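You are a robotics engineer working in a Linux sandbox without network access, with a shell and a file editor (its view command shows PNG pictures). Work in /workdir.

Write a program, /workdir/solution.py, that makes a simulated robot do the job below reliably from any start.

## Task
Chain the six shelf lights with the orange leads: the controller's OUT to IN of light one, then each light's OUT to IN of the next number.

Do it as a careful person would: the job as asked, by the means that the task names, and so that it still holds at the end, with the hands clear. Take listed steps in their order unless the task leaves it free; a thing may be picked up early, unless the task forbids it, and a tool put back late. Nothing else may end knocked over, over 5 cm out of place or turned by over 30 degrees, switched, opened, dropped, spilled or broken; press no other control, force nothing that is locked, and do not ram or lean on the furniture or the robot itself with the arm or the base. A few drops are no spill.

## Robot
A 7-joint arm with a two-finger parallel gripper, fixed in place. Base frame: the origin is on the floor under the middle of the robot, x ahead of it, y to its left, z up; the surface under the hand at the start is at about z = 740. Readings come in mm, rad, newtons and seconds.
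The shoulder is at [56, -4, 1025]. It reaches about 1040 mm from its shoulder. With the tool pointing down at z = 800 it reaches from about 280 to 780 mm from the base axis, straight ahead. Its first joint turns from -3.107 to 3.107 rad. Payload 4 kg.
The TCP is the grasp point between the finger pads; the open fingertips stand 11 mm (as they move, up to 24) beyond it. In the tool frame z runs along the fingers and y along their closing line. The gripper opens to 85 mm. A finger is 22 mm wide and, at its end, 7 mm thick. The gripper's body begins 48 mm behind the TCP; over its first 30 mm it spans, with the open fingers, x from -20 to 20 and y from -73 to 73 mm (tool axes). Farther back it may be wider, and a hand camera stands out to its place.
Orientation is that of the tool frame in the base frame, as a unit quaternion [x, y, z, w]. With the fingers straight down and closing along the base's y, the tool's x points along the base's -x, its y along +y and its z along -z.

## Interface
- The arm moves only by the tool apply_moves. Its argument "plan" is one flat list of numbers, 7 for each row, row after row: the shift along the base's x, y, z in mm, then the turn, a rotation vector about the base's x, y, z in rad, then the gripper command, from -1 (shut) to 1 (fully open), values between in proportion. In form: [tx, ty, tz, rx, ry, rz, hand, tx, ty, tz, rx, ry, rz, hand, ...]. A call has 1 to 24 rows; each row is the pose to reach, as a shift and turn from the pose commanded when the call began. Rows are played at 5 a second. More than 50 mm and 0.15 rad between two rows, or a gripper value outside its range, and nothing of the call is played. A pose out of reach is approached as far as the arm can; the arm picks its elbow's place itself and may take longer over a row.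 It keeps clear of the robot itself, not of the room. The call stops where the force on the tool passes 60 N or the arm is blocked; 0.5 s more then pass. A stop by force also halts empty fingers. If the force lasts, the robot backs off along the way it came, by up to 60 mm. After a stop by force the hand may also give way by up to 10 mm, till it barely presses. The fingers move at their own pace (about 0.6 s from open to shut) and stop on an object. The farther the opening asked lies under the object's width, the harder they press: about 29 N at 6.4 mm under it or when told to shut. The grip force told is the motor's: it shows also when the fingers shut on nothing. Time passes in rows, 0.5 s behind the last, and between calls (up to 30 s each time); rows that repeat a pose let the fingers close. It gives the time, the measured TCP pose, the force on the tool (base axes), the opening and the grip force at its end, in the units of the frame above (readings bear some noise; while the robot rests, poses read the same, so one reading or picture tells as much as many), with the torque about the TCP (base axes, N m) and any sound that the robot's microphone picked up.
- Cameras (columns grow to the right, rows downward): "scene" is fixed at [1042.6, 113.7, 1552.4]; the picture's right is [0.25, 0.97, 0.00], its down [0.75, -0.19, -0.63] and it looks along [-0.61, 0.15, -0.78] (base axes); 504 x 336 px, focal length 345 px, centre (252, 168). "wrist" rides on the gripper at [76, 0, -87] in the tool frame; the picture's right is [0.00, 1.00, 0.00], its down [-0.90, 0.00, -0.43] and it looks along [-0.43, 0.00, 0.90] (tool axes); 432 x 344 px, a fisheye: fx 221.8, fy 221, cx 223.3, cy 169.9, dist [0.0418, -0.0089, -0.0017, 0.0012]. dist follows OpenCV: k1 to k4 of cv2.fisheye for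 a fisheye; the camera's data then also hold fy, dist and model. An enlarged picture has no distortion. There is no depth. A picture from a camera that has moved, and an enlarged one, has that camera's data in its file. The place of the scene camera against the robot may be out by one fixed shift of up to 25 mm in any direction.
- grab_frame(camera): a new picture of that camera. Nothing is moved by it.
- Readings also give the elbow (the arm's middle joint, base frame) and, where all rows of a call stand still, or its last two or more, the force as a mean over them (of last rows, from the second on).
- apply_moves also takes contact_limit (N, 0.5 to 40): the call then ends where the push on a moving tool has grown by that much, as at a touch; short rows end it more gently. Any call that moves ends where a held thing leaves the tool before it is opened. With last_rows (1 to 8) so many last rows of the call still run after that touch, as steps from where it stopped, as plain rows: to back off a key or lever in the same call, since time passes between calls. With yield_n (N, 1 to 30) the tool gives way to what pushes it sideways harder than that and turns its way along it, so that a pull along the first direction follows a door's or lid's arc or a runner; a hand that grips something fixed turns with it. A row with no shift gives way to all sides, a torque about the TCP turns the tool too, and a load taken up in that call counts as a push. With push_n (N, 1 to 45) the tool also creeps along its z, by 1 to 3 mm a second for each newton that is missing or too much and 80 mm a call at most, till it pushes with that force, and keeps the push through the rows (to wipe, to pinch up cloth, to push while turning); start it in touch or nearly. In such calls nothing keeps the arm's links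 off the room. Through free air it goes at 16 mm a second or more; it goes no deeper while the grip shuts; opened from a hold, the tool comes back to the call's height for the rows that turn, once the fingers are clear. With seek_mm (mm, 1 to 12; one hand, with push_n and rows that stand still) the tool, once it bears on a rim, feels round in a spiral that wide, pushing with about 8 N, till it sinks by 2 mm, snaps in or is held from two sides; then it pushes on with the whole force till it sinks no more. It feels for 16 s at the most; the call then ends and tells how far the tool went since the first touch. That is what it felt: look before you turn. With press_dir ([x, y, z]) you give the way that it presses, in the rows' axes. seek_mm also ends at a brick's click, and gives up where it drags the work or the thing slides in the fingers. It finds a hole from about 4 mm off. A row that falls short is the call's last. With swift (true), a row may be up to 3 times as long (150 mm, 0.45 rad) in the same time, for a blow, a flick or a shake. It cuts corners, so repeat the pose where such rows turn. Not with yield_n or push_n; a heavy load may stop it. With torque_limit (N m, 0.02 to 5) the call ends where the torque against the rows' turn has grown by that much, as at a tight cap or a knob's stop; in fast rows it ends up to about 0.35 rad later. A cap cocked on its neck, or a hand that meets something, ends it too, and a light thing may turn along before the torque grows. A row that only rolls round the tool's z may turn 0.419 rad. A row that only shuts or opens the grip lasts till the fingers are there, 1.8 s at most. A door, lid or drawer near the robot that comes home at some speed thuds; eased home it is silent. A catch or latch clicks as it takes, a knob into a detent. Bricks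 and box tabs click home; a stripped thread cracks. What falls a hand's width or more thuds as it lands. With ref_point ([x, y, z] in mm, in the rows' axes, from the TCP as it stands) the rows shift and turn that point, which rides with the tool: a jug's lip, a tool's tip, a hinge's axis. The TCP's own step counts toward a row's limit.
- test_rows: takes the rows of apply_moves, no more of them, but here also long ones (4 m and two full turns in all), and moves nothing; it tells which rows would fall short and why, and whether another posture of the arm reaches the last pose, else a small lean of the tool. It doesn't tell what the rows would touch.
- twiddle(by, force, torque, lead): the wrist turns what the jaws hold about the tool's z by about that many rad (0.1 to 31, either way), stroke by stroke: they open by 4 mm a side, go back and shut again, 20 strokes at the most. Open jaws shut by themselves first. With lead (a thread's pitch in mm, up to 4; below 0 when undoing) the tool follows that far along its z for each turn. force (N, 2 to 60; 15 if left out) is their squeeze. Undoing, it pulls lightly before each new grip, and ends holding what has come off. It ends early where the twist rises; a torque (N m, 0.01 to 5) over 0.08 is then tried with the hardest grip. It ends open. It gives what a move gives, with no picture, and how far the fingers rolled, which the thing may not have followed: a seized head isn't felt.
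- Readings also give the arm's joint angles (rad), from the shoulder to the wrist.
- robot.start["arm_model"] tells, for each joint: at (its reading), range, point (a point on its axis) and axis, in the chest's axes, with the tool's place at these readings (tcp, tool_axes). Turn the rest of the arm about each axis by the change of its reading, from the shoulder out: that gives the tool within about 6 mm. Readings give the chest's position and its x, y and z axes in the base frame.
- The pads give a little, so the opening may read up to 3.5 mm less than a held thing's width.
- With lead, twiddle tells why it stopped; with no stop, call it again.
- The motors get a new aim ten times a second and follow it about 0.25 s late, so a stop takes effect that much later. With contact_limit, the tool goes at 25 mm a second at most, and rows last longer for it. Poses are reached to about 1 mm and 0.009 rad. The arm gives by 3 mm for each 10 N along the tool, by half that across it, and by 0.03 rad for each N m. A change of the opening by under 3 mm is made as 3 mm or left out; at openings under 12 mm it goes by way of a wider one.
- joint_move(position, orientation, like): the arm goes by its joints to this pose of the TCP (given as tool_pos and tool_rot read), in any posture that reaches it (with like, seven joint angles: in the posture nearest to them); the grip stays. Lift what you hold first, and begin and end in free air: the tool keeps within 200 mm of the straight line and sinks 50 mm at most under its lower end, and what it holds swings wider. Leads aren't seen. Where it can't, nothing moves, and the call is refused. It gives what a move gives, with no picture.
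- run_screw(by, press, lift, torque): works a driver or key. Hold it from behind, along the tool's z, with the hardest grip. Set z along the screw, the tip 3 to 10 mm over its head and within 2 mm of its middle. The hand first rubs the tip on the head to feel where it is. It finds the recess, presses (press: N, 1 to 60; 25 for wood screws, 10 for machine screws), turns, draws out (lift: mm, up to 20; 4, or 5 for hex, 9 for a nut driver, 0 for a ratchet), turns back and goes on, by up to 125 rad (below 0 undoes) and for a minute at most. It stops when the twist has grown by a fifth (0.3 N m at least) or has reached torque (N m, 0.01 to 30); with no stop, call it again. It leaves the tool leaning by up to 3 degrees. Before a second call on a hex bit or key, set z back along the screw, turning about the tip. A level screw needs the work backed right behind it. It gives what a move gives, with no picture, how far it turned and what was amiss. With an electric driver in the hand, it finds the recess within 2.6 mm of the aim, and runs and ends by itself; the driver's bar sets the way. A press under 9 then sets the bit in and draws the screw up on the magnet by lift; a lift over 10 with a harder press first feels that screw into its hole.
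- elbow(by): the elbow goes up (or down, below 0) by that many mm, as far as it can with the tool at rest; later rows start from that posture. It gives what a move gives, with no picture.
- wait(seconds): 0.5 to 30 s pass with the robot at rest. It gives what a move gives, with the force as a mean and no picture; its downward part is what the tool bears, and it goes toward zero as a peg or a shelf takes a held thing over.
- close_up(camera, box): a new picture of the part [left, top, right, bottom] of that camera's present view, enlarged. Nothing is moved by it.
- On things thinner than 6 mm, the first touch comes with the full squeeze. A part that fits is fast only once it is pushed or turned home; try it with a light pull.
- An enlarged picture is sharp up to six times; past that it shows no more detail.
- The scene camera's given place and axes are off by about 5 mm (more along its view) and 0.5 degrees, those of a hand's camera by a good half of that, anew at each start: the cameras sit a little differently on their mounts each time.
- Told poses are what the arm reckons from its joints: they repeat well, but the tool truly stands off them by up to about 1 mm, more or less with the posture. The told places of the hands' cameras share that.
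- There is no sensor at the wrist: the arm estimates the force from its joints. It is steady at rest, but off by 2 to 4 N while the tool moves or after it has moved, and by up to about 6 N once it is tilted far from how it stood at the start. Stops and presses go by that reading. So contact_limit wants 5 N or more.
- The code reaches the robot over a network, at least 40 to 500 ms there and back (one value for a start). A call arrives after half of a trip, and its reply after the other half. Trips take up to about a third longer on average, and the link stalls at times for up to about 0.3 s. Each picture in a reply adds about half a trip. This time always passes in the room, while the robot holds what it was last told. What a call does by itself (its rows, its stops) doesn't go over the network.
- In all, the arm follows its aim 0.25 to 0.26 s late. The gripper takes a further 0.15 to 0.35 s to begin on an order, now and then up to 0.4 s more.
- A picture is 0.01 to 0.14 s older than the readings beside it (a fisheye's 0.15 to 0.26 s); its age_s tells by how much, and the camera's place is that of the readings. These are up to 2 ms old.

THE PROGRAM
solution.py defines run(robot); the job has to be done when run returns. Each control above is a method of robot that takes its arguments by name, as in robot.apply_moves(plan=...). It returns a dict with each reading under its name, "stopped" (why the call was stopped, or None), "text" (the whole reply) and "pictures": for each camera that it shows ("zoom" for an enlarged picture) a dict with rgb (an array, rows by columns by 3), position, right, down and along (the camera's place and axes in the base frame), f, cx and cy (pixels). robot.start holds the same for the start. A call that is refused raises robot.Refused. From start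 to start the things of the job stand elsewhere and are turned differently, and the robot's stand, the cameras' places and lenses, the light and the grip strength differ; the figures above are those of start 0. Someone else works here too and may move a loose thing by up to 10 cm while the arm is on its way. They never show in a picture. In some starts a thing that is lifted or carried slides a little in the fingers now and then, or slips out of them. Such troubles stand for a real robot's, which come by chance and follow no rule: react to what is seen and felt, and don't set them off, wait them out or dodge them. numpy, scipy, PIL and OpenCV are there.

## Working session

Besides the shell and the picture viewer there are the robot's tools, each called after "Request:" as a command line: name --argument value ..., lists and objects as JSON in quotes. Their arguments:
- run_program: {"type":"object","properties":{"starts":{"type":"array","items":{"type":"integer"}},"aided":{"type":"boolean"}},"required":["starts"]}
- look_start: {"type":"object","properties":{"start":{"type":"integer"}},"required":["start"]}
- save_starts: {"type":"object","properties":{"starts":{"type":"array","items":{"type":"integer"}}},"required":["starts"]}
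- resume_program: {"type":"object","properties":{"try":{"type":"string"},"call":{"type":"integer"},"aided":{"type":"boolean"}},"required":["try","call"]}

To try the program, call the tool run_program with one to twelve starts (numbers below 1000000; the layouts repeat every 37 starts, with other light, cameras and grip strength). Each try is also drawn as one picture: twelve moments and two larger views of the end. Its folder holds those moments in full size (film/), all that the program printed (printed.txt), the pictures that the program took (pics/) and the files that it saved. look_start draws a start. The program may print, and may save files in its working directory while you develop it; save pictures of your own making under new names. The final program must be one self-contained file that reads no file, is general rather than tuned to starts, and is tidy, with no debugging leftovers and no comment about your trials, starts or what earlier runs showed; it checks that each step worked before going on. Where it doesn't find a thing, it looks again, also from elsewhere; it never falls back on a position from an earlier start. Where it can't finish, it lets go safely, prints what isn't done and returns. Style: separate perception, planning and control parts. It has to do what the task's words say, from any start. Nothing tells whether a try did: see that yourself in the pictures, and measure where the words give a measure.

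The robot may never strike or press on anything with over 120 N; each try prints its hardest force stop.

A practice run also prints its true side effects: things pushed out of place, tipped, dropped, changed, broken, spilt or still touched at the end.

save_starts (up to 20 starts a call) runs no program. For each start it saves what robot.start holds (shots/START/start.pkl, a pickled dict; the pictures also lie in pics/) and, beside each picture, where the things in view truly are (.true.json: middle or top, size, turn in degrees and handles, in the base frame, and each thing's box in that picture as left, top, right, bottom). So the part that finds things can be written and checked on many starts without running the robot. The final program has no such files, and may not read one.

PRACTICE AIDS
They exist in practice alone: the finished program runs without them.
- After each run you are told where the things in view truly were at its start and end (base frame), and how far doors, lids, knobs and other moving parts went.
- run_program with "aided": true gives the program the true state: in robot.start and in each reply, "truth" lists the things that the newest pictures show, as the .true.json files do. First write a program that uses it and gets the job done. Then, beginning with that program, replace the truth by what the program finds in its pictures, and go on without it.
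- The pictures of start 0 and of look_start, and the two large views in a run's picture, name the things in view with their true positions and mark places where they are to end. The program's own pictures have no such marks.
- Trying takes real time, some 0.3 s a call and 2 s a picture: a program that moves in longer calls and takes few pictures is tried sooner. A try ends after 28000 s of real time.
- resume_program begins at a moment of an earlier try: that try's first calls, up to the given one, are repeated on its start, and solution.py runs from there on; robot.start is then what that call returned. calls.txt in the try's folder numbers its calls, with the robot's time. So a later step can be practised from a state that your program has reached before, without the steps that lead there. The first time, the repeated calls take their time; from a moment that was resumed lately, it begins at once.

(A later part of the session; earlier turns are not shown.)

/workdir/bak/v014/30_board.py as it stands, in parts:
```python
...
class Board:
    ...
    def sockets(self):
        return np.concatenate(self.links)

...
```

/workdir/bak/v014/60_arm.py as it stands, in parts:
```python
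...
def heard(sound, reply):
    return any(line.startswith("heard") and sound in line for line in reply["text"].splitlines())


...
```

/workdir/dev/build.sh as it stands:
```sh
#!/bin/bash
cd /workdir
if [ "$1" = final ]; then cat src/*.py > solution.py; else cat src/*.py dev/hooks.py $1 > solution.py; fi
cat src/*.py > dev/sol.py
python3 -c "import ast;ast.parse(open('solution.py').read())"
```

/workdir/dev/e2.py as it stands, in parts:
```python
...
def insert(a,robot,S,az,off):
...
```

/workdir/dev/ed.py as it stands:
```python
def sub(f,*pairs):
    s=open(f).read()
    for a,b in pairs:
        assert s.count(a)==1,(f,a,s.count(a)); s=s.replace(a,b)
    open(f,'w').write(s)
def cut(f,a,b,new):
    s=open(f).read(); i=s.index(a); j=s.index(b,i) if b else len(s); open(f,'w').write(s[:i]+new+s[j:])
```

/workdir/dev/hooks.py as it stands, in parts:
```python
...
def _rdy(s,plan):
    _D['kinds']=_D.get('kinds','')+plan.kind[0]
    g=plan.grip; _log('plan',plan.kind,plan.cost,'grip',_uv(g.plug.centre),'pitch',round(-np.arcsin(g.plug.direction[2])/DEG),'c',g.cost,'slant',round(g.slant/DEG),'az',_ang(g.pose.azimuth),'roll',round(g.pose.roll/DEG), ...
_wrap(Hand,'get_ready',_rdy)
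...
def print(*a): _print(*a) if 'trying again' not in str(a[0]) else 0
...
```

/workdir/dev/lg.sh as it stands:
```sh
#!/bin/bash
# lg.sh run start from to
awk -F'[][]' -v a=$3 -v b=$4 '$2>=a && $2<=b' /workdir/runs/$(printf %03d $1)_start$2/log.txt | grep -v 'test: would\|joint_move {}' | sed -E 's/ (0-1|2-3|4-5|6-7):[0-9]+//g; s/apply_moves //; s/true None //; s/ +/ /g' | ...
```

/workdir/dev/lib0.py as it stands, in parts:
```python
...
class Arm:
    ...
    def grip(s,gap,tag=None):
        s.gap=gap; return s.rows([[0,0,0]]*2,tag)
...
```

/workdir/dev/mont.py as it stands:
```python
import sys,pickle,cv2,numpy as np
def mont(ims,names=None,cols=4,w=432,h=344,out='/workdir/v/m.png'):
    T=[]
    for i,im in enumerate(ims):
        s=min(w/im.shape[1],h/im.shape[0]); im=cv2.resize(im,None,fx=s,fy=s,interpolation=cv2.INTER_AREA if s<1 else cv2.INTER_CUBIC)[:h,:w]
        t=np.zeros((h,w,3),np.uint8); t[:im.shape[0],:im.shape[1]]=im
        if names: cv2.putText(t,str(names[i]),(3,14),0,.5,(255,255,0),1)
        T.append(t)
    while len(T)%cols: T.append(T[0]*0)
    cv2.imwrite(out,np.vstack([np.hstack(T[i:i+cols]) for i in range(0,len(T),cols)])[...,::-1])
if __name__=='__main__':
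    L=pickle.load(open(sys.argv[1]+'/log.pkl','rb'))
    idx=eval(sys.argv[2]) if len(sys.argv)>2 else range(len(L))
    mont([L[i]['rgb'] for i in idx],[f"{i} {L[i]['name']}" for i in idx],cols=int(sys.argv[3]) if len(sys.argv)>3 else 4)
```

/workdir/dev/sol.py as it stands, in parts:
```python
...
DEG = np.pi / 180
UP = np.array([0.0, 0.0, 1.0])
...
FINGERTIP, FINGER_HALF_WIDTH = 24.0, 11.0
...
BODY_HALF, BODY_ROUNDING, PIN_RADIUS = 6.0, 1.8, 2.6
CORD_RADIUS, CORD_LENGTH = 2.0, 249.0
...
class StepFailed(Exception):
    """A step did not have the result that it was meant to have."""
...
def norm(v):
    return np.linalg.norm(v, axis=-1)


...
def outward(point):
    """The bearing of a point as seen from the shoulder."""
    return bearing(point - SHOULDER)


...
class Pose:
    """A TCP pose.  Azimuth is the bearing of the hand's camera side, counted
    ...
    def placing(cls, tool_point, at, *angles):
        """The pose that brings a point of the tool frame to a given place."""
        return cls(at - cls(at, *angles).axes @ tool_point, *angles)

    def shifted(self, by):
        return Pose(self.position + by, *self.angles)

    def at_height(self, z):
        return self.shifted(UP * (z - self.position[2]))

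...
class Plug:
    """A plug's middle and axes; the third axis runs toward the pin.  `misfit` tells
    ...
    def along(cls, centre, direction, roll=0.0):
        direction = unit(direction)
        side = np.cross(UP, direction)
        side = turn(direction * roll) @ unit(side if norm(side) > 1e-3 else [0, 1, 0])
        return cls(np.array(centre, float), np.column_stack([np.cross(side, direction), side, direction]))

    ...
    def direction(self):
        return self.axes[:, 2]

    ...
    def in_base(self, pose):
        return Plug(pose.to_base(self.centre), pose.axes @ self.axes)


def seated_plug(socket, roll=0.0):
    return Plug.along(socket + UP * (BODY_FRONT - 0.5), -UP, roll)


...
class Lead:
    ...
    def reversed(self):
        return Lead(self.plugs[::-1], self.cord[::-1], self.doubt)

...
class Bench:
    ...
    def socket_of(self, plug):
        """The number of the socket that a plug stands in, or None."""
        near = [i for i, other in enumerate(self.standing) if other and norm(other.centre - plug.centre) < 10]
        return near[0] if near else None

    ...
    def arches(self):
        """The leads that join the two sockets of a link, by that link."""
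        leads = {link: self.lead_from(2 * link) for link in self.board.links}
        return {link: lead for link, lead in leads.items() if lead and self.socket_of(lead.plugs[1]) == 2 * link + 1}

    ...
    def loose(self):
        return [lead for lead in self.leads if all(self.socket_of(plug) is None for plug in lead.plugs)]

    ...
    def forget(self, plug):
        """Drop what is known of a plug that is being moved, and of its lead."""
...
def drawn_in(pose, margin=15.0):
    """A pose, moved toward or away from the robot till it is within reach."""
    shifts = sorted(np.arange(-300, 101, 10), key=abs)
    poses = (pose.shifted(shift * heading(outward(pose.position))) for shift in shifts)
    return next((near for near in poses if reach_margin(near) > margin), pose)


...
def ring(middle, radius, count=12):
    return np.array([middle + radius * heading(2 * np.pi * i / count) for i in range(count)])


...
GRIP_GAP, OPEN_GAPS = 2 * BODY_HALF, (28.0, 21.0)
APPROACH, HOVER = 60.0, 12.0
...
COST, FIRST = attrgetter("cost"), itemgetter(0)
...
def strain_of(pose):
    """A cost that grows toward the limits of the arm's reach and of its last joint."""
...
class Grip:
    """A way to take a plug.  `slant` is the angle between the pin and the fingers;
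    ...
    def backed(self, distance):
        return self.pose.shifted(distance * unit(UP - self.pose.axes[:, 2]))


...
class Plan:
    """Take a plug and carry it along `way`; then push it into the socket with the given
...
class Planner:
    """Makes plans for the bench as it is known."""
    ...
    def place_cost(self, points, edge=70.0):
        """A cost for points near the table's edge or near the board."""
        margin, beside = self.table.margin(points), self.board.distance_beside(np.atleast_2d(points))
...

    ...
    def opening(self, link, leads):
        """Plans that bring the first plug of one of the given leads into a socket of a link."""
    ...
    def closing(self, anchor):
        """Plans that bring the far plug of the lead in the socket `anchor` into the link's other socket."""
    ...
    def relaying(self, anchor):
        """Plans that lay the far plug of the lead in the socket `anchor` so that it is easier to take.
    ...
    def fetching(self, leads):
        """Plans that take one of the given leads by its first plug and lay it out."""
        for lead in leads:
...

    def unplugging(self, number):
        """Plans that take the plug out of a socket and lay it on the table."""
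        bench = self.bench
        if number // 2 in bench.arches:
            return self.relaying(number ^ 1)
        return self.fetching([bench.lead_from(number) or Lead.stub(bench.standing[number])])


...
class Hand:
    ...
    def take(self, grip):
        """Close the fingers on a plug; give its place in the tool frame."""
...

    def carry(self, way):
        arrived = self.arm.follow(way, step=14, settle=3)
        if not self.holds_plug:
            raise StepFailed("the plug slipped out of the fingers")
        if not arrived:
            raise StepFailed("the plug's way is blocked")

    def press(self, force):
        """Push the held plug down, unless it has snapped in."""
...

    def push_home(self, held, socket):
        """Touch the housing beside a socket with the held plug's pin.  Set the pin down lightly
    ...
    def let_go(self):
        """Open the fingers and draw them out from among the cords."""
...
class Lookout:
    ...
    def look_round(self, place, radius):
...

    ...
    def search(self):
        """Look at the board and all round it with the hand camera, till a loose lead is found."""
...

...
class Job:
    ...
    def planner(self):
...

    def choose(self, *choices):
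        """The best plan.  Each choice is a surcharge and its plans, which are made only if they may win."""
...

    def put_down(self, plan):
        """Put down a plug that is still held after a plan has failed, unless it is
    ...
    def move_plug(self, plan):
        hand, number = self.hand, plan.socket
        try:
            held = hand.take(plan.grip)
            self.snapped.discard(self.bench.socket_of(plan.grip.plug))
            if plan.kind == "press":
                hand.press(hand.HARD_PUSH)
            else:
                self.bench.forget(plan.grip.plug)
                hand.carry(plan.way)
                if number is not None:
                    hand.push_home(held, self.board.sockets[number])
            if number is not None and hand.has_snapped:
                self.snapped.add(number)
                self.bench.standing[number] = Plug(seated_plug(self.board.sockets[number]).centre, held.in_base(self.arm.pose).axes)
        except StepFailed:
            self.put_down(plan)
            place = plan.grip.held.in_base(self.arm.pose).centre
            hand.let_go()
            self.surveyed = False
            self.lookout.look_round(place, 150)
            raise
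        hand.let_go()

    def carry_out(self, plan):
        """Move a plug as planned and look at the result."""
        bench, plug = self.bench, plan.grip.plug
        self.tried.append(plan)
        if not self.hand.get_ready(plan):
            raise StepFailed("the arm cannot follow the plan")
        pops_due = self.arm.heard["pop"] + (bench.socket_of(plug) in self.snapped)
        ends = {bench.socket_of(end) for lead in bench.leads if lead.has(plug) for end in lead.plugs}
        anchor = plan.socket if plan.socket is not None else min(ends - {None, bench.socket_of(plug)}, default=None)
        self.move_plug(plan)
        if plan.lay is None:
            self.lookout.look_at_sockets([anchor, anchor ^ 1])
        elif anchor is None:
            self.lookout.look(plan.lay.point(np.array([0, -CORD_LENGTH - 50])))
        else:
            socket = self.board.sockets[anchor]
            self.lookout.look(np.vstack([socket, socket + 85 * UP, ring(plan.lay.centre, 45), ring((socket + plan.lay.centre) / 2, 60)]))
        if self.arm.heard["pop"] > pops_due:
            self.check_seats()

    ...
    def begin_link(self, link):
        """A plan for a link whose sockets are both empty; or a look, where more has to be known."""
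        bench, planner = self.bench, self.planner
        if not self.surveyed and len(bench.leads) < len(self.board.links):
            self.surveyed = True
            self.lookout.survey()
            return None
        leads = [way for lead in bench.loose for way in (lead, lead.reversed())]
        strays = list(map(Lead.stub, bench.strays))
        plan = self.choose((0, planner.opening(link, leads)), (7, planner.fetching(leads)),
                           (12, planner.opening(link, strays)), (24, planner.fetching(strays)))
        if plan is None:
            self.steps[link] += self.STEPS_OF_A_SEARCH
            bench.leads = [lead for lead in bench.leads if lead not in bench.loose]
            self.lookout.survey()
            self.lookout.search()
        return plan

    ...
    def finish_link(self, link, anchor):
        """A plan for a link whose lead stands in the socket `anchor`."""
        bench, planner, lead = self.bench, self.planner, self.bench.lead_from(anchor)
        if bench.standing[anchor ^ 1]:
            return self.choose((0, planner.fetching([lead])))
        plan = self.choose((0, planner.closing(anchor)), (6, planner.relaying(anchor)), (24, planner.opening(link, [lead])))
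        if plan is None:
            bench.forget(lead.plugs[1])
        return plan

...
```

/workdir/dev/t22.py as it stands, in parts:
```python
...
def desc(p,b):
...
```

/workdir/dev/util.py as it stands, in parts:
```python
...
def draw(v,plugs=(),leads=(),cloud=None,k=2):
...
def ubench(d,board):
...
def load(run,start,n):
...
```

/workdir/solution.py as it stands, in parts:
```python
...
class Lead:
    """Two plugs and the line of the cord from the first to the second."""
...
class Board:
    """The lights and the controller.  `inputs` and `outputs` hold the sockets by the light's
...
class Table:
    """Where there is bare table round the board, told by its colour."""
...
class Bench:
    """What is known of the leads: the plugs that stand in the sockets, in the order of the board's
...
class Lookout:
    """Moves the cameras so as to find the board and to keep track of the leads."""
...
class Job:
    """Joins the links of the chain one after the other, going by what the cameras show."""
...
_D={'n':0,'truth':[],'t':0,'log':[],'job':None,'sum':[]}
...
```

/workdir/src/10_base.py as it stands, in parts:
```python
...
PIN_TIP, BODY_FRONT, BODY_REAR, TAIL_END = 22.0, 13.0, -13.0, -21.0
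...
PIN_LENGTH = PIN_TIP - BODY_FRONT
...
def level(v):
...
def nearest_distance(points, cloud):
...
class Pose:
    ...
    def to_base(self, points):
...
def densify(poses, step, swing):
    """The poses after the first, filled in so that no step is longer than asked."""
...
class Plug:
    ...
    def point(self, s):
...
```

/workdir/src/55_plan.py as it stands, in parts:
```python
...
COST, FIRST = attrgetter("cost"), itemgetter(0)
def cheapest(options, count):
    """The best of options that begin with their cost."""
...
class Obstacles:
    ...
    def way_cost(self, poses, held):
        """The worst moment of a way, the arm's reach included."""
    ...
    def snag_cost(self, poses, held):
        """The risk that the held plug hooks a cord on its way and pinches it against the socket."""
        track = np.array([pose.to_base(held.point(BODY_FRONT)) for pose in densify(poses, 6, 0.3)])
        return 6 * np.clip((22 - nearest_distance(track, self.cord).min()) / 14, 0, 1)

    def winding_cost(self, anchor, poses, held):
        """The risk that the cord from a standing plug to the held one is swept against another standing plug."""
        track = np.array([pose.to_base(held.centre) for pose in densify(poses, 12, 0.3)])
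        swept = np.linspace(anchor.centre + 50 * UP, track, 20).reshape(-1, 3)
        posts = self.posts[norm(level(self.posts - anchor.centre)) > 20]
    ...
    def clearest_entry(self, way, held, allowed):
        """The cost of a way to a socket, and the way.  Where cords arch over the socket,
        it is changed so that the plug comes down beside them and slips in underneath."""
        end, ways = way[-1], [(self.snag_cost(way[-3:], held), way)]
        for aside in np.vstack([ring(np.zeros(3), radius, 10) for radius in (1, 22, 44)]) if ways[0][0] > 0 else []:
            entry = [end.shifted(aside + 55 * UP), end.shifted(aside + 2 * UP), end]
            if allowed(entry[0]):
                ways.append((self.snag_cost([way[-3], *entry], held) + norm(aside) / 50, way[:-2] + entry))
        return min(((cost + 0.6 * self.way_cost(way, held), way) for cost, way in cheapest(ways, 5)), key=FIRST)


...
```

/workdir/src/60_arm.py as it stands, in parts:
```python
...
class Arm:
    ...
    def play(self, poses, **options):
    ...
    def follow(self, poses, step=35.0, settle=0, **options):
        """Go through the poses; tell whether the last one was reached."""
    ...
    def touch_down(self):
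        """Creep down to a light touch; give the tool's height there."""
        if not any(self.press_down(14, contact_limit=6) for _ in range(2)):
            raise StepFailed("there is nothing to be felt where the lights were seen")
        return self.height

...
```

```bash
cd /workdir && cat > /tmp/e.py <<'E'
import sys; sys.path.insert(0,'dev')
from ed import *
sub('src/55_plan.py',
('''    def unplugging(self, number):''','''    def raking(self, leads):
        """Plans that draw the first plug of one of the given leads over the table, under the
        shut fingertips, to where there is room to grip it."""
        for lead in leads:
            plug, other = lead.plugs
            obstacles, tied = self.bench.obstacles(plug), self.bench.socket_of(other) is not None
            places = [place for place in ring(plug.centre, 55, 16) if not tied or norm(place - other.centre) < CORD_LENGTH - 30]
            angles = itertools.product(outward(plug.centre) + np.arange(-90, 90, 15) * DEG, (0, 25 * DEG))
            for start in (Pose.placing(UP * FINGERTIP, plug.centre + UP * (BODY_HALF + 2), *pair) for pair in angles):
                cost = strain_of(start) + obstacles.cost(start, 0) + 4 * start.tilt + 4 * norm(plug.direction[2:])
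                for place in places if cost < np.inf else []:
                    end = start.shifted(place - plug.centre)
                    room = self.place_cost(place)[0] + strain_of(end) + obstacles.cost(end, OPEN_GAPS[0])
                    yield Plan("rake", Grip(plug, start, 0, 0, cost), [end], cost + room, lay=Plug(place, plug.axes))

    def unplugging(self, number):'''))
sub('src/70_job.py',
('''    def carry(self, way):''','''    def pull_out(self):
        """Jerk the held plug out of its socket, since a slow pull would take the board along."""
        arm, seat, pops = self.arm, self.arm.pose, self.arm.heard["pop"]
        arm.play([seat.shifted(60 * UP)] * 3, swift=True)
        if arm.heard["pop"] == pops:
            arm.follow([seat], step=5, contact_limit=15)
            raise StepFailed("the plug does not come out")

    def rake(self, plan):
        """Bear lightly on a plug with the shut fingertips and draw it along."""
        arm = self.arm
        arm.opening = 0
        if not arm.follow([drawn_in(plan.grip.backed(APPROACH), 5), plan.grip.pose.shifted(8 * UP)], step=15, settle=2):
            raise StepFailed("the way to the plug is blocked")
        height = arm.touch_down() - 3
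        arm.follow([pose.at_height(height) for pose in plan.course], step=4)
        arm.follow([arm.pose.shifted(20 * UP)], step=10)

    def carry(self, way):'''),
('''        hand, number = self.hand, plan.socket
        try:
            held = hand.take(plan.grip)
            self.snapped.discard(self.bench.socket_of(plan.grip.plug))
            if plan.kind == "press":
                hand.press(hand.HARD_PUSH)
            else:
                self.bench.forget(plan.grip.plug)
                hand.carry(plan.way)
                if number is not None:
                    hand.push_home(held, self.board.sockets[number])
            if number is not None and hand.has_snapped:
                self.snapped.add(number)
                self.bench.standing[number] = Plug(seated_plug(self.board.sockets[number]).centre, held.in_base(self.arm.pose).axes)
        except StepFailed:
            self.put_down(plan)
            place = plan.grip.held.in_base(self.arm.pose).centre
            hand.let_go()
            self.surveyed = False
            self.lookout.look_round(place, 150)
            raise
        hand.let_go()
''','''        hand, number, seat = self.hand, plan.socket, self.bench.socket_of(plan.grip.plug)
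        held = hand.take(plan.grip)
        if seat in self.snapped:
            hand.pull_out()
            self.snapped.remove(seat)
        if plan.kind == "press":
            hand.press(hand.HARD_PUSH)
        else:
            self.bench.forget(plan.grip.plug)
            hand.carry(plan.way)
            if number is not None:
                hand.push_home(held, self.board.sockets[number])
        if number is not None and hand.has_snapped:
            self.snapped.add(number)
            self.bench.standing[number] = Plug(seated_plug(self.board.sockets[number]).centre, held.in_base(self.arm.pose).axes)

    def act(self, plan):
        """Do as planned and end with the hand free; after a failure, look at what has become of the plug."""
        try:
            if plan.kind == "rake":
                self.hand.rake(plan)
                self.bench.forget(plan.grip.plug)
            else:
                self.move_plug(plan)
        except StepFailed:
            self.put_down(plan)
            place = plan.grip.held.in_base(self.arm.pose).centre
            self.hand.let_go()
            self.surveyed = False
            self.lookout.look_round(place, 150)
            raise
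        self.hand.let_go()
'''),
('''        self.move_plug(plan)
        if plan.lay is None:''','''        self.act(plan)
        if plan.lay is None:'''),
('''                           (12, planner.opening(link, strays)), (24, planner.fetching(strays)))''',
'''                           (12, planner.opening(link, strays)), (24, planner.fetching(strays)), (26, planner.raking(leads)))'''),
('''        plan = self.choose((0, planner.closing(anchor)), (6, planner.relaying(anchor)), (24, planner.opening(link, [lead])))''',
'''        plan = self.choose((0, planner.closing(anchor)), (6, planner.relaying(anchor)),
                           (22, planner.raking([lead.reversed()])), (24, planner.opening(link, [lead])))'''))
sub('src/60_arm.py',('there is nothing to be felt where the lights were seen','nothing is felt where it was seen'))
E
python3 /tmp/e.py && dev/build.sh && cd dev && grep -n "def norm" -A3 sol.py && cat > t38.py <<'E'
from t22 import *
for s,n in ((14807,53),(14811,60)):
    d=load(22,s,n); B=d['after']; b=d['board']; P=Planner(B,d['table']); t=time.time()
    for l in (B.loose[0],B.loose[0].reversed()):
        print(desc(min(P.raking([l]),key=COST,default=None),b),time.time()-t)
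E
python3 t38.py; tail -3 ../runs/022_start14807/calls.txt | cut -c1-150;  tail -3 ../runs/022_start14811/calls.txt | cut -c1-150; grep -n "class Table" -A40 sol.py | head -60
```

```text
60:def norm(v):
61-    return np.linalg.norm(v, axis=-1)
62-
63-
c 0.0 g 0.0 [270. -72.] sl 0 az -111->-111 sNone lay [ 227. -105.] -93 0.18277812004089355
c 0.0 g 0.0 [-17. -57.] sl 0 az -78->-78 sNone lay [-61. -91.] 91 0.3529512882232666
c 0.0 g 0.0 [316. -62.] sl 0 az -132->-132 sNone lay [ 343. -110.] -94 0.15881919860839844
c 4.0 g 0.0 [ 28. -56.] sl 0 az -105->-105 sNone lay [ 71. -90.] 91 0.312652587890625
772 1224.1 s test_rows
773 1226.2 s apply_moves
774 1226.4 s close_up
946 1385.3 s test_rows
947 1387.6 s apply_moves
948 1387.7 s close_up
658:class Table:
659-    """Where there is bare table round the board, told by its colour."""
660-
661-    PITCH = 5.0
662-
663-    def __init__(self, views, board, lying):
664-        """`lying` are points of things that are known to lie on the table."""
665-        self.axes = board.axes
666-        grid = plan_grid(board.middle - UP * TOP_HEIGHT, board.axes[:, 0], 700, 700, self.PITCH)
667-        self.corner = grid[0, 0]
668-        certain = np.zeros(grid.shape[:2], np.uint8)
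669-        hull = cv2.convexHull(np.rint(self.cells(np.vstack([lying, board.corners(0)]))).astype(np.int32))
670-        cv2.fillConvexPoly(certain, hull, 1)
671-        sample = (certain > 0) & (board.distance_beside(grid) > 25)
672-        votes = np.zeros(certain.shape)
673-        for view in views:
674-            rgb = view.colours(grid)
675-            seen = rgb.min(axis=2) > 0
676-            if np.sum(seen & sample) > 200:
677-                tint = np.dstack([cv2.medianBlur(warmth(rgb), 5), 1.5 * cv2.medianBlur(redness(rgb), 5)])
678-                alike = norm(tint - np.median(tint[seen & sample], axis=0)) < 0.04
679-                votes += np.where(alike | ndimage.binary_dilation(redness(rgb) > 0.1, iterations=2), 1, -1) * seen
680-        near = ndimage.distance_transform_edt(certain == 0) * self.PITCH < 130
681-        bare = ndimage.binary_fill_holes(ndimage.binary_dilation(certain, iterations=2) | (near & (votes > 0)))
682-        labels = ndimage.label(ndimage.binary_opening(bare, iterations=3))[0]
683-        self.depth = ndimage.distance_transform_edt(labels == labels[certain > 0].max()) * self.PITCH
684-
685-    def cells(self, points):
686-        return ((points - self.corner) @ self.axes)[..., :2] * [1, -1] / self.PITCH
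687-
688-    def margin(self, points):
689-        """How far points lie inside of the table's known part."""
690-        return ndimage.map_coordinates(self.depth, np.atleast_2d(self.cells(points)).T[::-1], order=1)
691-
692-
693-# --------------------------------------------------------------------------
694-# Perception: plugs and cords
695-# --------------------------------------------------------------------------
696-
697-class Outline:
698-    """The orange parts of a view, as a distance from their edge."""
```

```bash
cd /workdir && cat > dev/mkresume.py <<'E'
# mkresume.py run start n : writes dev/x_resume.py that restores the state of look n
import sys,glob,pickle,base64,zlib
r,s,n=map(int,sys.argv[1:4])
d=pickle.load(open(glob.glob(f'/workdir/runs/{r:03d}_start{s}/{n:03d}_*.pkl')[0],'rb'))
d={k:d[k] for k in('board','cam','scn','table','after')}
d['table']=(d['table'][0],d['table'][1].clip(0,250).astype('uint8'))
open('/workdir/dev/x_resume.py','w').write(f'''
import base64 as _b64, zlib as _zl
_S=_pk.loads(_zl.decompress(_b64.b64decode({base64.b64encode(zlib.compress(pickle.dumps(d)))!r})))
def _fb(s):
    s.board=Board(*_S['board']); s.camera.mount,s.camera.white=_S['cam']; s.scene.mount,s.scene.white=_S['scn']
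    t=s.table=Table.__new__(Table); t.axes=s.board.axes; t.corner,t.depth=_S['table'][0],_S['table'][1].astype(float)
    b=s.bench=Bench(s.board); P=lambda p:p and Plug(*p); d=_S['after']
    b.standing=[P(p) for p in d['standing']]; b.strays=[P(p) for p in d['strays']]; b.leads=[Lead(tuple(map(P,ps)),c,x) for ps,c,x in d['leads']]
    _D['limit']=s.arm.robot.start['time']+600
    return True
Lookout.find_board=_fb
Lookout.map_table=lambda s:None
_ji2=Job.__init__
def _ji3(s,*a): _ji2(s,*a); s.snapped={{i for i,p in enumerate(s.bench.standing) if p}}
Job.__init__=_ji3
''')
E
python3 dev/mkresume.py 22 14811 60 && dev/build.sh dev/x_resume.py && wc -c solution.py
```

```text
139340 solution.py
```

Request:
resume_program --try "022_start14811" --call 948 --aided true

```text
start 14811: the program ran to its end; ended at 1391 s after 5 calls; force stops 0; side effects: none; picture: runs/023_start14811/film.png
truly, at the start (base frame, mm): orange lead middle [402.0, 510.0, 744.0]; orange plug middle [317.0, 393.0, 746.0], turned -36.0 degrees; orange plug middle [488.0, 627.0, 746.0], turned -36.0 degrees; orange lead middle [503.0, 211.0, 744.0]; orange plug middle [599.0, 102.0, 746.0], turned 41.0 degrees; orange plug middle [408.0, 320.0, 746.0], turned 41.0 degrees; orange lead middle [505.0, 264.0, 744.0]; orange plug middle [607.0, 162.0, 746.0], turned 45.0 degrees; orange plug middle [403.0, 367.0, 746.0], turned 45.0 degrees; orange lead middle [530.0, 290.0, 744.0]; orange plug middle [633.0, 188.0, 746.0], turned 45.0 degrees; orange plug middle [428.0, 392.0, 746.0], turned 45.0 degrees; orange lead middle [869.0, 226.0, 743.0]; orange plug middle [741.0, 157.0, 746.0], turned -60.0 degrees; orange plug middle [992.0, 301.0, 746.0], turned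 -54.0 degrees; orange lead middle [764.0, 158.0, 746.0]
truly, at the end (base frame, mm): orange lead middle [452.0, 525.0, 823.0]; orange plug middle [478.0, 540.0, 789.0], turned 45.0 degrees; orange plug middle [431.0, 474.0, 788.0], turned -10.0 degrees; orange lead middle [435.0, 450.0, 837.0]; orange plug middle [495.0, 439.0, 789.0], turned 49.0 degrees; orange plug middle [387.0, 395.0, 789.0], turned 107.0 degrees; orange lead middle [537.0, 379.0, 840.0]; orange plug middle [450.0, 360.0, 788.0], turned -129.0 degrees; orange plug middle [608.0, 375.0, 788.0], turned -150.0 degrees; orange lead middle [509.0, 263.0, 744.0]; orange plug middle [633.0, 187.0, 746.0], turned 56.0 degrees; orange plug middle [383.0, 334.0, 746.0], turned 61.0 degrees; orange lead middle [637.0, 287.0, 848.0]; orange plug middle [564.0, 297.0, 788.0], turned -59.0 degrees; orange plug middle [678.0, 234.0, 788.0], turned -142.0 degrees; orange lead middle [523.0, 365.0, 866.0]
           ~~~~~~~~^^^^
IndexError: list index out of range

real 4 sim 0 [5] r {} []
```

```bash
cd /workdir && tail -8 runs/023_start14811/trace.txt | cut -c1-150; sed -i "s/'aside',plan.way and round(norm(level(plan.way\[-2\].position-plan.way\[-1\].position)))/'aside',plan.way and round(norm(level(plan.course[-2].position-plan.way[-1].position)))/; s/+plan.kind\[0\]$/+('k' if plan.kind=='rake' else plan.kind[0])/" dev/hooks.py && grep -n "kinds'\]=" dev/hooks.py | cut -c1-140 && dev/build.sh dev/x_resume.py
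```

```text
           ~~~~~~~~~~~~~~~~~~~^^^^^^
  File "solution.py", line 2305, in g
    c=before(s,*a,**k) if before else None
      ~~~~~~^^^^^^^^^^
  File "solution.py", line 2317, in _rdy
    g=plan.grip; _log('plan',plan.kind,plan.cost,'grip',_uv(g.plug.centre),'pitch',round(-np.arcsin(g.plug.direction[2])/DEG),'c',g.cost,'slant',round
                                                                                                                                                      
IndexError: list index out of range
57:    _D['kinds']=_D.get('kinds','')+('k' if plan.kind=='rake' else plan.kind[0])
```

Request:
resume_program --try "022_start14811" --call 948 --aided true

```text
start 14811: the program ran to its end; ended at 1996 s after 367 calls; force stops 0; side effects: none; picture: runs/024_start14811/film.png
truly, at the start (base frame, mm): orange lead middle [402.0, 510.0, 744.0]; orange plug middle [317.0, 393.0, 746.0], turned -36.0 degrees; orange plug middle [488.0, 627.0, 746.0], turned -36.0 degrees; orange lead middle [503.0, 211.0, 744.0]; orange plug middle [599.0, 102.0, 746.0], turned 41.0 degrees; orange plug middle [408.0, 320.0, 746.0], turned 41.0 degrees; orange lead middle [505.0, 264.0, 744.0]; orange plug middle [607.0, 162.0, 746.0], turned 45.0 degrees; orange plug middle [403.0, 367.0, 746.0], turned 45.0 degrees; orange lead middle [530.0, 290.0, 744.0]; orange plug middle [633.0, 188.0, 746.0], turned 45.0 degrees; orange plug middle [428.0, 392.0, 746.0], turned 45.0 degrees; orange lead middle [869.0, 226.0, 743.0]; orange plug middle [741.0, 157.0, 746.0], turned -60.0 degrees; orange plug middle [992.0, 301.0, 746.0], turned -54.0 degrees; orange lead middle [764.0, 158.0, 746.0]
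truly, at the end (base frame, mm): orange lead middle [453.0, 526.0, 823.0]; orange plug middle [478.0, 542.0, 789.0], turned 46.0 degrees; orange plug middle [433.0, 475.0, 788.0], turned -5.0 degrees; orange lead middle [437.0, 451.0, 837.0]; orange plug middle [497.0, 441.0, 789.0], turned 49.0 degrees; orange plug middle [391.0, 396.0, 788.0], turned 111.0 degrees; orange lead middle [540.0, 384.0, 840.0]; orange plug middle [454.0, 362.0, 788.0], turned -124.0 degrees; orange plug middle [612.0, 380.0, 788.0], turned -148.0 degrees; orange lead middle [670.0, 287.0, 820.0]; orange plug middle [620.0, 273.0, 788.0], turned -155.0 degrees; orange plug middle [664.0, 353.0, 793.0], turned 96.0 degrees; orange lead middle [642.0, 312.0, 800.0]; orange plug middle [569.0, 301.0, 789.0], turned -60.0 degrees; orange plug middle [684.0, 240.0, 789.0], turned -142.0 degrees; orange lead middle [525.0, 369.0, 866.0]
^^^^^^^^^^^^^^^^^^^^^^^^^^^^^^
RuntimeError: dev time limit

real 1145 sim 1988.9 [5] kofofoc {'snap': 2, 'pop': 1} ['1553:plug does not find i', 'board', 'board']
```

```bash
cd /workdir && N=110 W=160 dev/lg.sh 24 14811 0 3000
```

```text
[0] plan rake 0.0 grip [316 -62 6] pitch 0 c 0.0 slant 0 az -132 roll 0 -> None az -132 aside 55 spot ([343, -110], -94)
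[1405] {'contact_limit': 6} [633.0, 188.1, 775.7] F [0.6, 0.4, 3.0] gap 0.0 ["stopped in row 24
[1405] down 14 6 True [ 0.3 -0.5 -10.9]
[1426] look 1 4 xxxxxxxxxx.. (337,-98,6)-(52,-57,6):2 8-9:7 strays []
[1426] plan open 8.9 grip [337 -98 6] pitch 0 c 0.49 slant 35 az -97 roll 0 -> 11 az 78 aside 0 spot ([363, -93], -151)
[1439] aim 2 [-0.5 1.2 -0. ] err [ 0.3 1.9 -0.3] tilt 90/90
[1462] held 3 [-4.9 0. 23.7] 35 true (array([-5.6, -1.5, 24.1]), 0) gap 11.9
[1468] {'contact_limit': 6} [641.1, 352.3, 814.5] F [-2.1, -0.9, 5.3] gap 11.9 ["stopped in row 19
[1468] down 14 6 True [-1. -2.1 -5.8]
[1472] down 10 None False [ 0.4 -0.2 -2.3]
[1477] down 10 None False [ 0.2 -0.5 -3.3]
[1482] down 10 None False [-0.1 0.1 -4.7]
[1486] down 10 None False [ 0.4 -0.5 -3.9]
[1490] down 10 None False [-0.6 -0.2 -3.9]
[1495] down 10 None False [ 0.3 -0.3 -3. ]
[1499] down 10 None False [ 2.3 3.3 -3.5]
[1504] down 10 None False [-0.9 -0.6 -4.1]
[1509] down 10 None False [ 0.4 -0.9 -3.7]
[1514] down 10 None False [-0.3 -0.8 -4.7]
[1518] down 10 None False [ 0.2 -0.6 -4. ]
[1523] down 10 None False [ 0.1 -0.2 -3.2]
[1528] down 10 None False [-0.3 -0.4 -5.2]
[1532] down 10 None False [ 0.1 -0.8 -4.2]
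[1538] down 10 None False [-0.6 0.7 -3.9]
[1542] down 10 None False [ 0. -0.2 -5.9]
[1545] {'contact_limit': 24.0} [643.7, 354.7, 814.2] F [-0.5, 1.1, 5.1] gap 11.9 ["stopped in row 12
[1545] down 40 24.0 True [ 0.1 0.6 -0.1]
[1548] {'contact_limit': 24.0} [643.0, 355.3, 814.3] F [-0.9, 0.9, 6.0] gap 11.9 ["stopped in row 12
[1548] down 40 24.0 True [-0.7 0.6 0.1]
[1553] down 10 None False [-0.8 -0.3 -3.7]
[1553] FAIL the plug does not find its socket (array([650.2, 362.1, 814.6]), 11.9)
[1621] look 4 5 xxxxxxxxxx.. 8-9:7 strays [(492, 109, 12)]
[1648] BOARD MOVED [5.2 4.6 0. ] 1.33
[1648] look 5 3 xxxxxxxxxx.. (378,-152,6)-(491,95,12):6 8-9:7 strays []
[1648] plan fetch 1.91 grip [ 378 -152 6] pitch 0 c 0.48 slant -90 az -19 roll 0 -> None az 90 aside 10 spot ([437, -97], -90)
[1663] aim 6 [-0.6 -1. -0. ] err [ 0.9 0.7 -0.3] tilt 90/90
[1717] BOARD MOVED [-0. -0.1 0. ] -0.02
[1717] look 7 4 xxxxxxxxxx.. (165,-81,11)-(437,-98,6):5 8-9:7 strays []
[1717] plan open 8.87 grip [165 -81 11] pitch 27 c 0.19 slant 35 az 97 roll 0 -> 11 az 77 aside 0 spot ([359, -95], -152)
[1734] aim 8 [-0.6 -0.6 -0. ] err [ 1.3 0. -0.3] tilt 63/65
[1752] held 9 [-1.9 0. 21.8] 35 true (array([-1.7, -0.7, 22.7]), 2) gap 11.9
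[1757] {'contact_limit': 6} [649.4, 359.2, 815.5] F [0.8, 0.4, 3.9] gap 11.9 ["stopped in row 14
[1757] down 14 6 True [-0.5 0.7 -4.5]
[1762] down 10 None False [ 0.3 0. -5.9]
[1765] {'contact_limit': 24.0} [654.3, 363.3, 808.3] F [0.1, 1.7, 4.6] gap 11.9 ["stopped in row 14
[1765] down 40 24.0 True [ 0. 0. -5.3]
[1770] {'contact_limit': 40.0} [654.1, 363.6, 805.9] F [-2.0, 2.8, 6.4] gap 11.9 ['heard: snap', "stopped in row 20
[1770] down 40 40.0 True [-0.2 0.3 -2.4]
[1788] look 10 4 xxxxxxxxxx.x 11-(333,-94,10):9 8-9:17 strays []
[1788] plan fetch 3.65 grip [261 91 48] pitch 87 c 1.38 slant 40 az -172 roll -3 -> None az -90 aside 10 spot ([437, -97], -90)
[1800] aim 11 [-0.8 0.3 0. ] err [ 0.9 2.2 -0.7] tilt 3/2
[1807] {} [658.9, 340.3, 861.8] F [3.5, 2.0, 1.9] gap 12.2 ['heard: pop']
[1846] look 12 4 xxxxxxxxxx.. (270,-60,6)-(476,-90,6):18 8-9:17 strays []
[1846] plan open 8.82 grip [476 -90 6] pitch 0 c 0.52 slant -42 az -176 roll 0 -> 10 az -36 aside 0 spot ([425, 130], -52)
[1861] aim 13 [0.3 1.5 0. ] err [ 0.6 -0.6 -0.2] tilt 90/90
[1883] held 14 [ 3.4 -0. 25.2] -42 true (array([ 2.7, 1.6, 24.3]), 1) gap 11.9
[1888] {'contact_limit': 6} [601.4, 272.5, 814.1] F [2.5, 3.8, 3.7] gap 11.9 ["stopped in row 16
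[1888] down 14 6 True [-0.2 -0.2 -5.3]
[1893] down 10 None False [-1.4 0.1 -5.9]
[1896] {'contact_limit': 24.0} [603.5, 266.6, 804.8] F [2.3, 2.9, 4.5] gap 11.9 ['heard: snap', "stopped in row 14
[1896] down 40 24.0 True [-0.3 -0.1 -7.3]
[1909] look 15 4 xxxxxxxxxxx. 8-9:17 strays [(426, 3, 9)]
[1923] look 16 5 xxxxxxxxxxx. (426,3,9)-10:22 8-9:16 strays []
[1923] plan close 13.25 grip [426 3 9] pitch 15 c 2.16 slant 22 az -55 roll 15 -> 11 az 125 aside 0 spot None
[1934] aim 17 [ 0.4 0.3 -0. ] err [ 0.8 1.2 -0.3] tilt 75/77
[1953] held 18 [-8.9 -0. 22.6] 22 true (array([-7.6, -1.1, 22.1]), 8) gap 12.2
[1958] {'contact_limit': 6} [648.2, 345.7, 815.4] F [1.3, 1.3, 3.3] gap 12.2 ["stopped in row 17
[1958] down 14 6 True [-0.4 0.2 -4.9]
[1963] down 10 None False [ 0.7 0.5 -6.3]
[1966] {'contact_limit': 24.0} [648.9, 352.8, 810.4] F [1.0, 1.6, 2.2] gap 11.9 ["stopped in row 13
[1966] down 40 24.0 True [ 0.4 0.1 -2.2]
[1970] {'contact_limit': 40.0} [649.0, 353.0, 809.1] F [0.3, 1.1, 4.8] gap 11.9 ["stopped in row 18
[1970] down 40 40.0 True [ 0.1 0.2 -1.3]
```

```bash
cd /workdir; ls runs/024_start14811/film | head -20; cd dev && cat > t39.py <<'E'
from util import *
ims=[]
d=load(24,14811,1); ims+= [cv2.resize(draw(v,leads=d['after'].leads,k=1),(560,420)) for v in d['views'][:2]]
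for n in (3,9):
    d=load(24,14811,n); ims.append(cv2.resize(d['wrist']['picture']['rgb'],(560,420)))
cv2.imwrite('/workdir/v/m.png',np.vstack([np.hstack(ims[:2]),np.hstack(ims[2:])])[...,::-1])
E
python3 t39.py
```

```text
00_1388s.png
01_1388s.png
02_1462s.png
03_1462s.png
04_1540s.png
05_1621s.png
06_1706s.png
07_1798s.png
08_1893s.png
09_1893s.png
10_1992s.png
11_1996s.png
```

View /workdir/v/m.png

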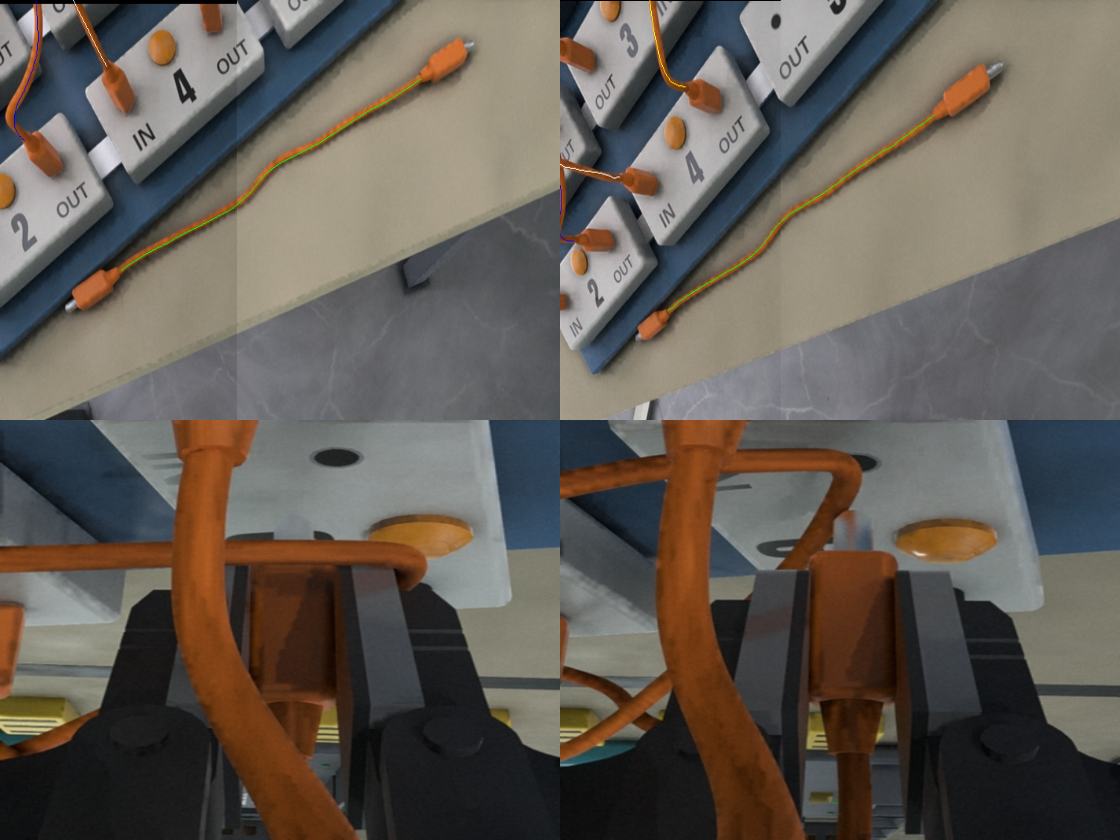

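```bash
cd /workdir && cat > dev/t40.py <<'E'
import glob,re,sys
for f in sorted(sum((glob.glob(f'/workdir/runs/{int(r):03d}_start*/log.txt') for r in sys.argv[1:]),[])):
    L=open(f).read().split('\n'); i=next((i for i,l in enumerate(L) if 'look' in l and ' xxxxxxxxxx' in l and ('8-9' in l or '9-8' in l)),None)
    if i is None: continue
    out=[]
    for l in L[i:]:
        m=re.search(r'plan (\w+) ([\d.]+) .*slant (-?\d+) .*-> (\w+) az (-?\d+) aside (\S+) spot (.*)',l)
        if m: out.append(f"{m[1][0]}{float(m[2]):.0f}>{m[4][:2]} a{m[6]} "+re.sub(r'[ \[\]()]|None','',m[7]).rsplit(',',1)[0])
        elif 'down 10 None' in l: out[-1]+='.'
        elif 'snap' in l: out[-1]+='S'
        elif 'FAIL' in l and out: out[-1]+=' F:'+l.split('FAIL the ')[1][:14]
        elif 'BOARD' in l and out: out[-1]+=' B'+re.sub(r' +',',',l.split('[')[2].split(']')[0].strip())[:-3]
        elif ('PINCH' in l or 'DROP' in l) and out: out[-1]+=' '+l.split()[1]
    print(f.split('/')[3].replace('_start',' '),' | '.join(out)[:230])
E
python3 dev/t40.py 20 21 22
```

```text
020 3700 o4>11 a0 420,226S | c3>10 a44 S
020 3701 f1>No a10 17,-127 | o7>10 a0 432,-121S | c4>11 a0 S
020 3703 f1>No a10 496,-127 | o9>10 a0 435,115S | c5>11 a0 S
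020 3704 o4>11 a0 432,210S | c2>10 a0 S
020 3711 f1>No a10 46,-127 | o10>11 a0 451,3S | r6>No a0 210,-104 F:plug's way is  B-32.7,-10. | c3>10 a22 S
020 7402 o8>11 a0 380,262S | c4>10 a22 S
020 7405 o5>11 a0 451,4S | c2>10 a22 S
020 7406 o7>11 a0 354,277S | c3>10 a0 S
020 7407 o9>10 a0 430,-123S | c5>11 a0 S
020 7408 f1>No a10 436,-127 | o6>11 a0 339,-105S | c1>10 a0 S
020 7409 f1>No a10 437,-127 | o11>10 a0 94,-129S | c12>11 a0 S
020 7410 o6>11 a1 336,-106S | c1>10 a0 S
021 11100 o6>11 a0 458,21.S | c1>10 a0 .S
021 11101 o9>10 a0 432,-121.S | c5>11 a0 .S
021 11102 
021 11103 o7>11 a0 343,-103.S | c7>10 a0 ..S
021 11104 o5>10 a0 432,-121.S | c6>11 a0 .S
021 11106 f1>No a10 437,173 | o9>11 a0 428,-36 F:plug's way is  B9.6,13. | o10>10 a0 423,133.S | r18>No a0 426,93 | c11>11 a0 .S
021 11107 o8>10 a0 430,-123.S | c6>11 a0 .S
021 11108 f2>No a10 437,-127 | o8>10 a0 438,111.S | c3>11 a0 .S
021 11109 
021 11111 f1>No a10 316,-127 | o10>11 a0 451,3. | p0>11 a[] S | r7>No a0 210,-104 | c4>10 a22 .S
022 14800 o6>11 a0 442,-14.S | c1>10 a0 .S
022 14803 p0>8 a[]  | p0>8 a[] S | f1>No a10 437,-127 | o10>10 a0 88,-120.S | r8>No a0 125,-134 | c9>11 a0 .S
022 14805 r5>No a0 414,-183 B-1.3,-0.4 | c5>8 a0 .S | f1>No a10 466,-97 | o5>11 a0 463,34.S | c1>10 a0 .S
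022 14807 
022 14809 f1>No a10 437,-127 B3.4,-20.3 | o11>11 a0 316,-112............ B6.,9.1 | o8>10 a0 413,144.S PINCH | f1>No a10 257,-127 | o8>10 a0 413,144..S B-2.2,-0.4 | c8>11 a0 ..... | p1>11 a[] S
022 14811 
```

```bash
cd /workdir/dev && cat > t41.py <<'E'
from t22 import *
def cases(runs,pat=r'plan open .*-> (10|11) '):
    for f in sorted(sum((glob.glob(f'/workdir/runs/{r:03d}_start*/log.txt') for r in runs),[])):
        n=None
        for l in open(f):
            m=re.search(r'look (\d+)',l)
            if m: n=int(m[1])
            if re.search(pat,l):
                r,s=f.split('/')[3].split('_start'); yield int(r),int(s),n; break
def slim(r,s,n):
    d=pickle.load(open(glob.glob(f'/workdir/runs/{r:03d}_start{s}/{n:03d}_*.pkl')[0],'rb')); b=Board(*d['board'])
    t=Table.__new__(Table); t.axes=b.axes; t.corner,t.depth=d['table']; return b,ubench(d['after'],b),t
if __name__=='__main__':
  for r,s,n in list(cases((20,21,22,24)))[int(sys.argv[1])::2]:
    b,B,t=slim(r,s,n); P=Planner(B,t); L=[w for l in B.loose for w in (l,l.reversed())]; t0=time.time()
    p=min(P.opening(5,L),key=COST,default=None)
    if not p: print(r,s,None); continue
    cord=np.concatenate([l.cord for l in B.arches.values()])
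    tr=np.array([q.to_base(p.grip.held.point(BODY_FRONT)) for q in densify(p.way[-7:],6,.3)]); dd=nearest_distance(tr,cord)
    a=B.arches[4].cord; mid=np.rint((a[len(a)//2]-b.sockets[3])@b.axes)
    print(r,s,'mid',mid,desc(p,b).split(' g ')[0],desc(p,b).split('sl')[1],f'snag {dd.min():.0f} at h {tr[dd.argmin()][2]-b.top:.0f} last {p.way[-3].position[2]-p.way[-1].position[2]:.0f} {time.time()-t0:.0f}s')
E
(python3 t41.py 0 > /tmp/a0 & python3 t41.py 1 > /tmp/a1; wait); sort -n /tmp/a0 /tmp/a1 | sed 's/\. / /g; s/ \+/ /g; s/\.\]/]/g'
```

```text
20 3700 mid [282 12 121] c 4.5 30 az 22->116 s11 lay [420 226] -50 snag 58 at h 36 last 76 3s
20 3701 mid [288 39 87] c 6.9 42 az -89->79 s10 lay [ 432 -121] -125 snag 46 at h 41 last 77 5s
20 3703 mid [267 50 80] c 9.2 -42 az -88->-35 s10 lay [435 115] -57 snag 33 at h 82 last 76 5s
20 3704 mid [276 33 114] c 4.0 42 az 13->104 s11 lay [432 210] -55 snag 58 at h 36 last 77 4s
20 3711 mid [281 29 115] c 10.1 -42 az 91->-88 s11 lay [451 3] -115 snag 25 at h 110 last 76 3s
20 7402 mid [282 27 118] c 7.8 35 az 13->134 s11 lay [380 262] -35 snag 58 at h 36 last 76 3s
20 7405 mid [281 20 121] c 5.2 -42 az -153->-95 s11 lay [451 4] -114 snag 36 at h 113 last 76 3s
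20 7406 mid [291 38 89] c 7.0 35 az 15->141 s11 lay [354 277] -27 snag 58 at h 41 last 76 4s
20 7407 mid [262 39 109] c 8.8 42 az 25->76 s10 lay [ 430 -123] -126 snag 51 at h 67 last 76 5s
20 7408 mid [290 52 18] c 6.1 -42 az -90->-92 s11 lay [ 339 -105] -158 snag 49 at h 21 last 76 3s
20 7409 mid [260 6 116] c 10.9 35 az 91->-90 s10 lay [ 94 -129] 128 snag 42 at h 76 last 76 6s
20 7410 mid [274 66 48] c 5.8 35 az 17->48 s11 lay [ 336 -106] -159 snag 28 at h 47 last 55 6s
21 11100 mid [279 48 102] c 6.0 35 az 23->69 s11 lay [458 21] -109 snag 30 at h 98 last 76 6s
21 11101 None
21 11103 mid [271 33 1] c 7.2 -42 az 48->-92 s11 lay [ 343 -103] -157 snag 53 at h 74 last 76 7s
21 11104 mid [282 54 75] c 4.9 -42 az -166->-102 s10 lay [ 432 -121] -125 snag 47 at h 41 last 76 5s
21 11106 mid [278 25 116] c 9.0 30 az 1->93 s11 lay [428 -36] -127 snag 4 at h 110 last 77 6s
21 11107 mid [280 31 116] c 8.4 42 az 25->76 s10 lay [ 430 -123] -126 snag 52 at h 41 last 76 4s
21 11108 mid [260 -62 27] c 7.8 35 az -88->109 s10 lay [438 111] -58 snag 52 at h 67 last 77 3s
21 11111 mid [277 25 112] c 9.8 -42 az 91->-88 s11 lay [451 3] -114 snag 26 at h 110 last 76 3s
22 14800 mid [276 52 108] c 5.9 30 az 23->68 s11 lay [442 -14] -120 snag 19 at h 101 last 76 5s
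22 14803 mid [288 63 41] c 10.3 35 az 88->-93 s10 lay [ 88 -120] 125 snag 43 at h 41 last 76 5s
22 14805 mid [264 -42 27] c 5.0 35 az -88->72 s11 lay [463 34] -105 snag 58 at h 36 last 77 4s
22 14809 mid [261 10 118] c 11.2 -42 az 79->-23 s10 lay [450 90] -64 snag 22 at h 91 last 55 5s
24 14811 mid [278 55 97] c 8.9 35 az -97->78 s11 lay [363 -93] -151 snag 19 at h 76 last 77 5s
```

```bash
cd /workdir && cat > /tmp/e.py <<'E'
import sys; sys.path.insert(0,'dev')
from ed import *
sub('src/55_plan.py',
('''        """The risk that the held plug hooks a cord on its way and pinches it against the socket."""
        track = np.array([pose.to_base(held.point(BODY_FRONT)) for pose in densify(poses, 6, 0.3)])
        return 6 * np.clip((22 - nearest_distance(track, self.cord).min()) / 14, 0, 1)
''','''        """The risk that the held plug hooks a cord on its way and pinches it against the socket.
        Where the plug passes under a cord, the hand shoves that along for the rest of the way."""
        track = np.array([pose.to_base(held.point(BODY_FRONT)) for pose in densify(poses, 6, 0.3)])
        offsets = self.cord - track[:, None]
        under = np.any((norm(offsets[..., :2]) < 10) & (offsets[..., 2] > -PIN_LENGTH), axis=1)
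        shove = norm(level(track[under] - track[-1])).max(initial=0)
        return 6 * np.clip((22 - nearest_distance(track, self.cord).min()) / 14, 0, 1) + np.clip((shove - 35) / 6, 0, 7)
'''))
E
python3 /tmp/e.py; dev/build.sh; cd dev; cp /tmp/a0 /tmp/b0; cp /tmp/a1 /tmp/b1; (python3 t41.py 0 > /tmp/a0 & python3 t41.py 1 > /tmp/a1; wait); diff <(sort -n /tmp/b0 /tmp/b1 | sed 's/ [0-9]*s$//') <(sort -n /tmp/a0 /tmp/a1| sed 's/ [0-9]*s$//') | sed 's/\. / /g; s/ \+/ /g; s/\.\]/]/g'
```

```text
25c25
< 24 14811 mid [278 55 97] c 8.9 35 az -97->78 s11 lay [363 -93] -151 snag 19 at h 76 last 77
---
> 24 14811 mid [278 55 97] c 10.1 35 az -97->78 s11 lay [457 16] -111 snag 21 at h 94 last 77
```

```bash
cd /workdir/dev && cat > t42.py <<'E'
from t41 import *
def allcases(runs,pat):
    for f in sorted(sum((glob.glob(f'/workdir/runs/{r:03d}_start*/log.txt') for r in runs),[])):
        n=None
        for l in open(f):
            m=re.search(r'look (\d+)',l)
            if m: n=int(m[1])
            m=re.search(pat,l)
            if m: r,s=f.split('/')[3].split('_start'); yield int(r),int(s),n,int(m[1])
if __name__=='__main__':
  for r,s,n,k in list(allcases((20,22),r'plan close .*-> (\d+) '))[int(sys.argv[1])::2]:
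    b,B,t=slim(r,s,n); p=min(Planner(B,t).closing(k^1),key=COST,default=None)
    print(r,s,n,desc(p,b))
E
(python3 t42.py 0 > /tmp/c0 & python3 t42.py 1 > /tmp/c1; wait); cd ..; cat > /tmp/e.py <<'E'
import sys; sys.path.insert(0,'dev')
from ed import *
sub('src/55_plan.py',
('''        return min(((cost + 0.6 * self.way_cost(way, held), way) for cost, way in cheapest(ways, 5)), key=FIRST)
''','''        before = self.snag_cost(way[:-2], held)
        return min(((before + cost + 0.6 * self.way_cost(way, held), way) for cost, way in cheapest(ways, 5)), key=FIRST)
'''))
E
python3 /tmp/e.py; dev/build.sh; cd dev; (python3 t42.py 0 > /tmp/d0 & python3 t42.py 1 > /tmp/d1; wait); cat /tmp/c0 /tmp/c1 | wc -l; paste <(sort -n /tmp/c0 /tmp/c1) <(sort -n /tmp/d0 /tmp/d1) | sed -E 's/ g [0-9.]+ \[[^]]*\]//g' | awk '{ if ($15-$5>0.8) print }' | cut -c1-120 | head -40
```

```text
119
22 14809 34 c 1.8 sl -42 az -76->18 s7	22 14809 34 c 7.8 sl -42 az -76->18 s7
```

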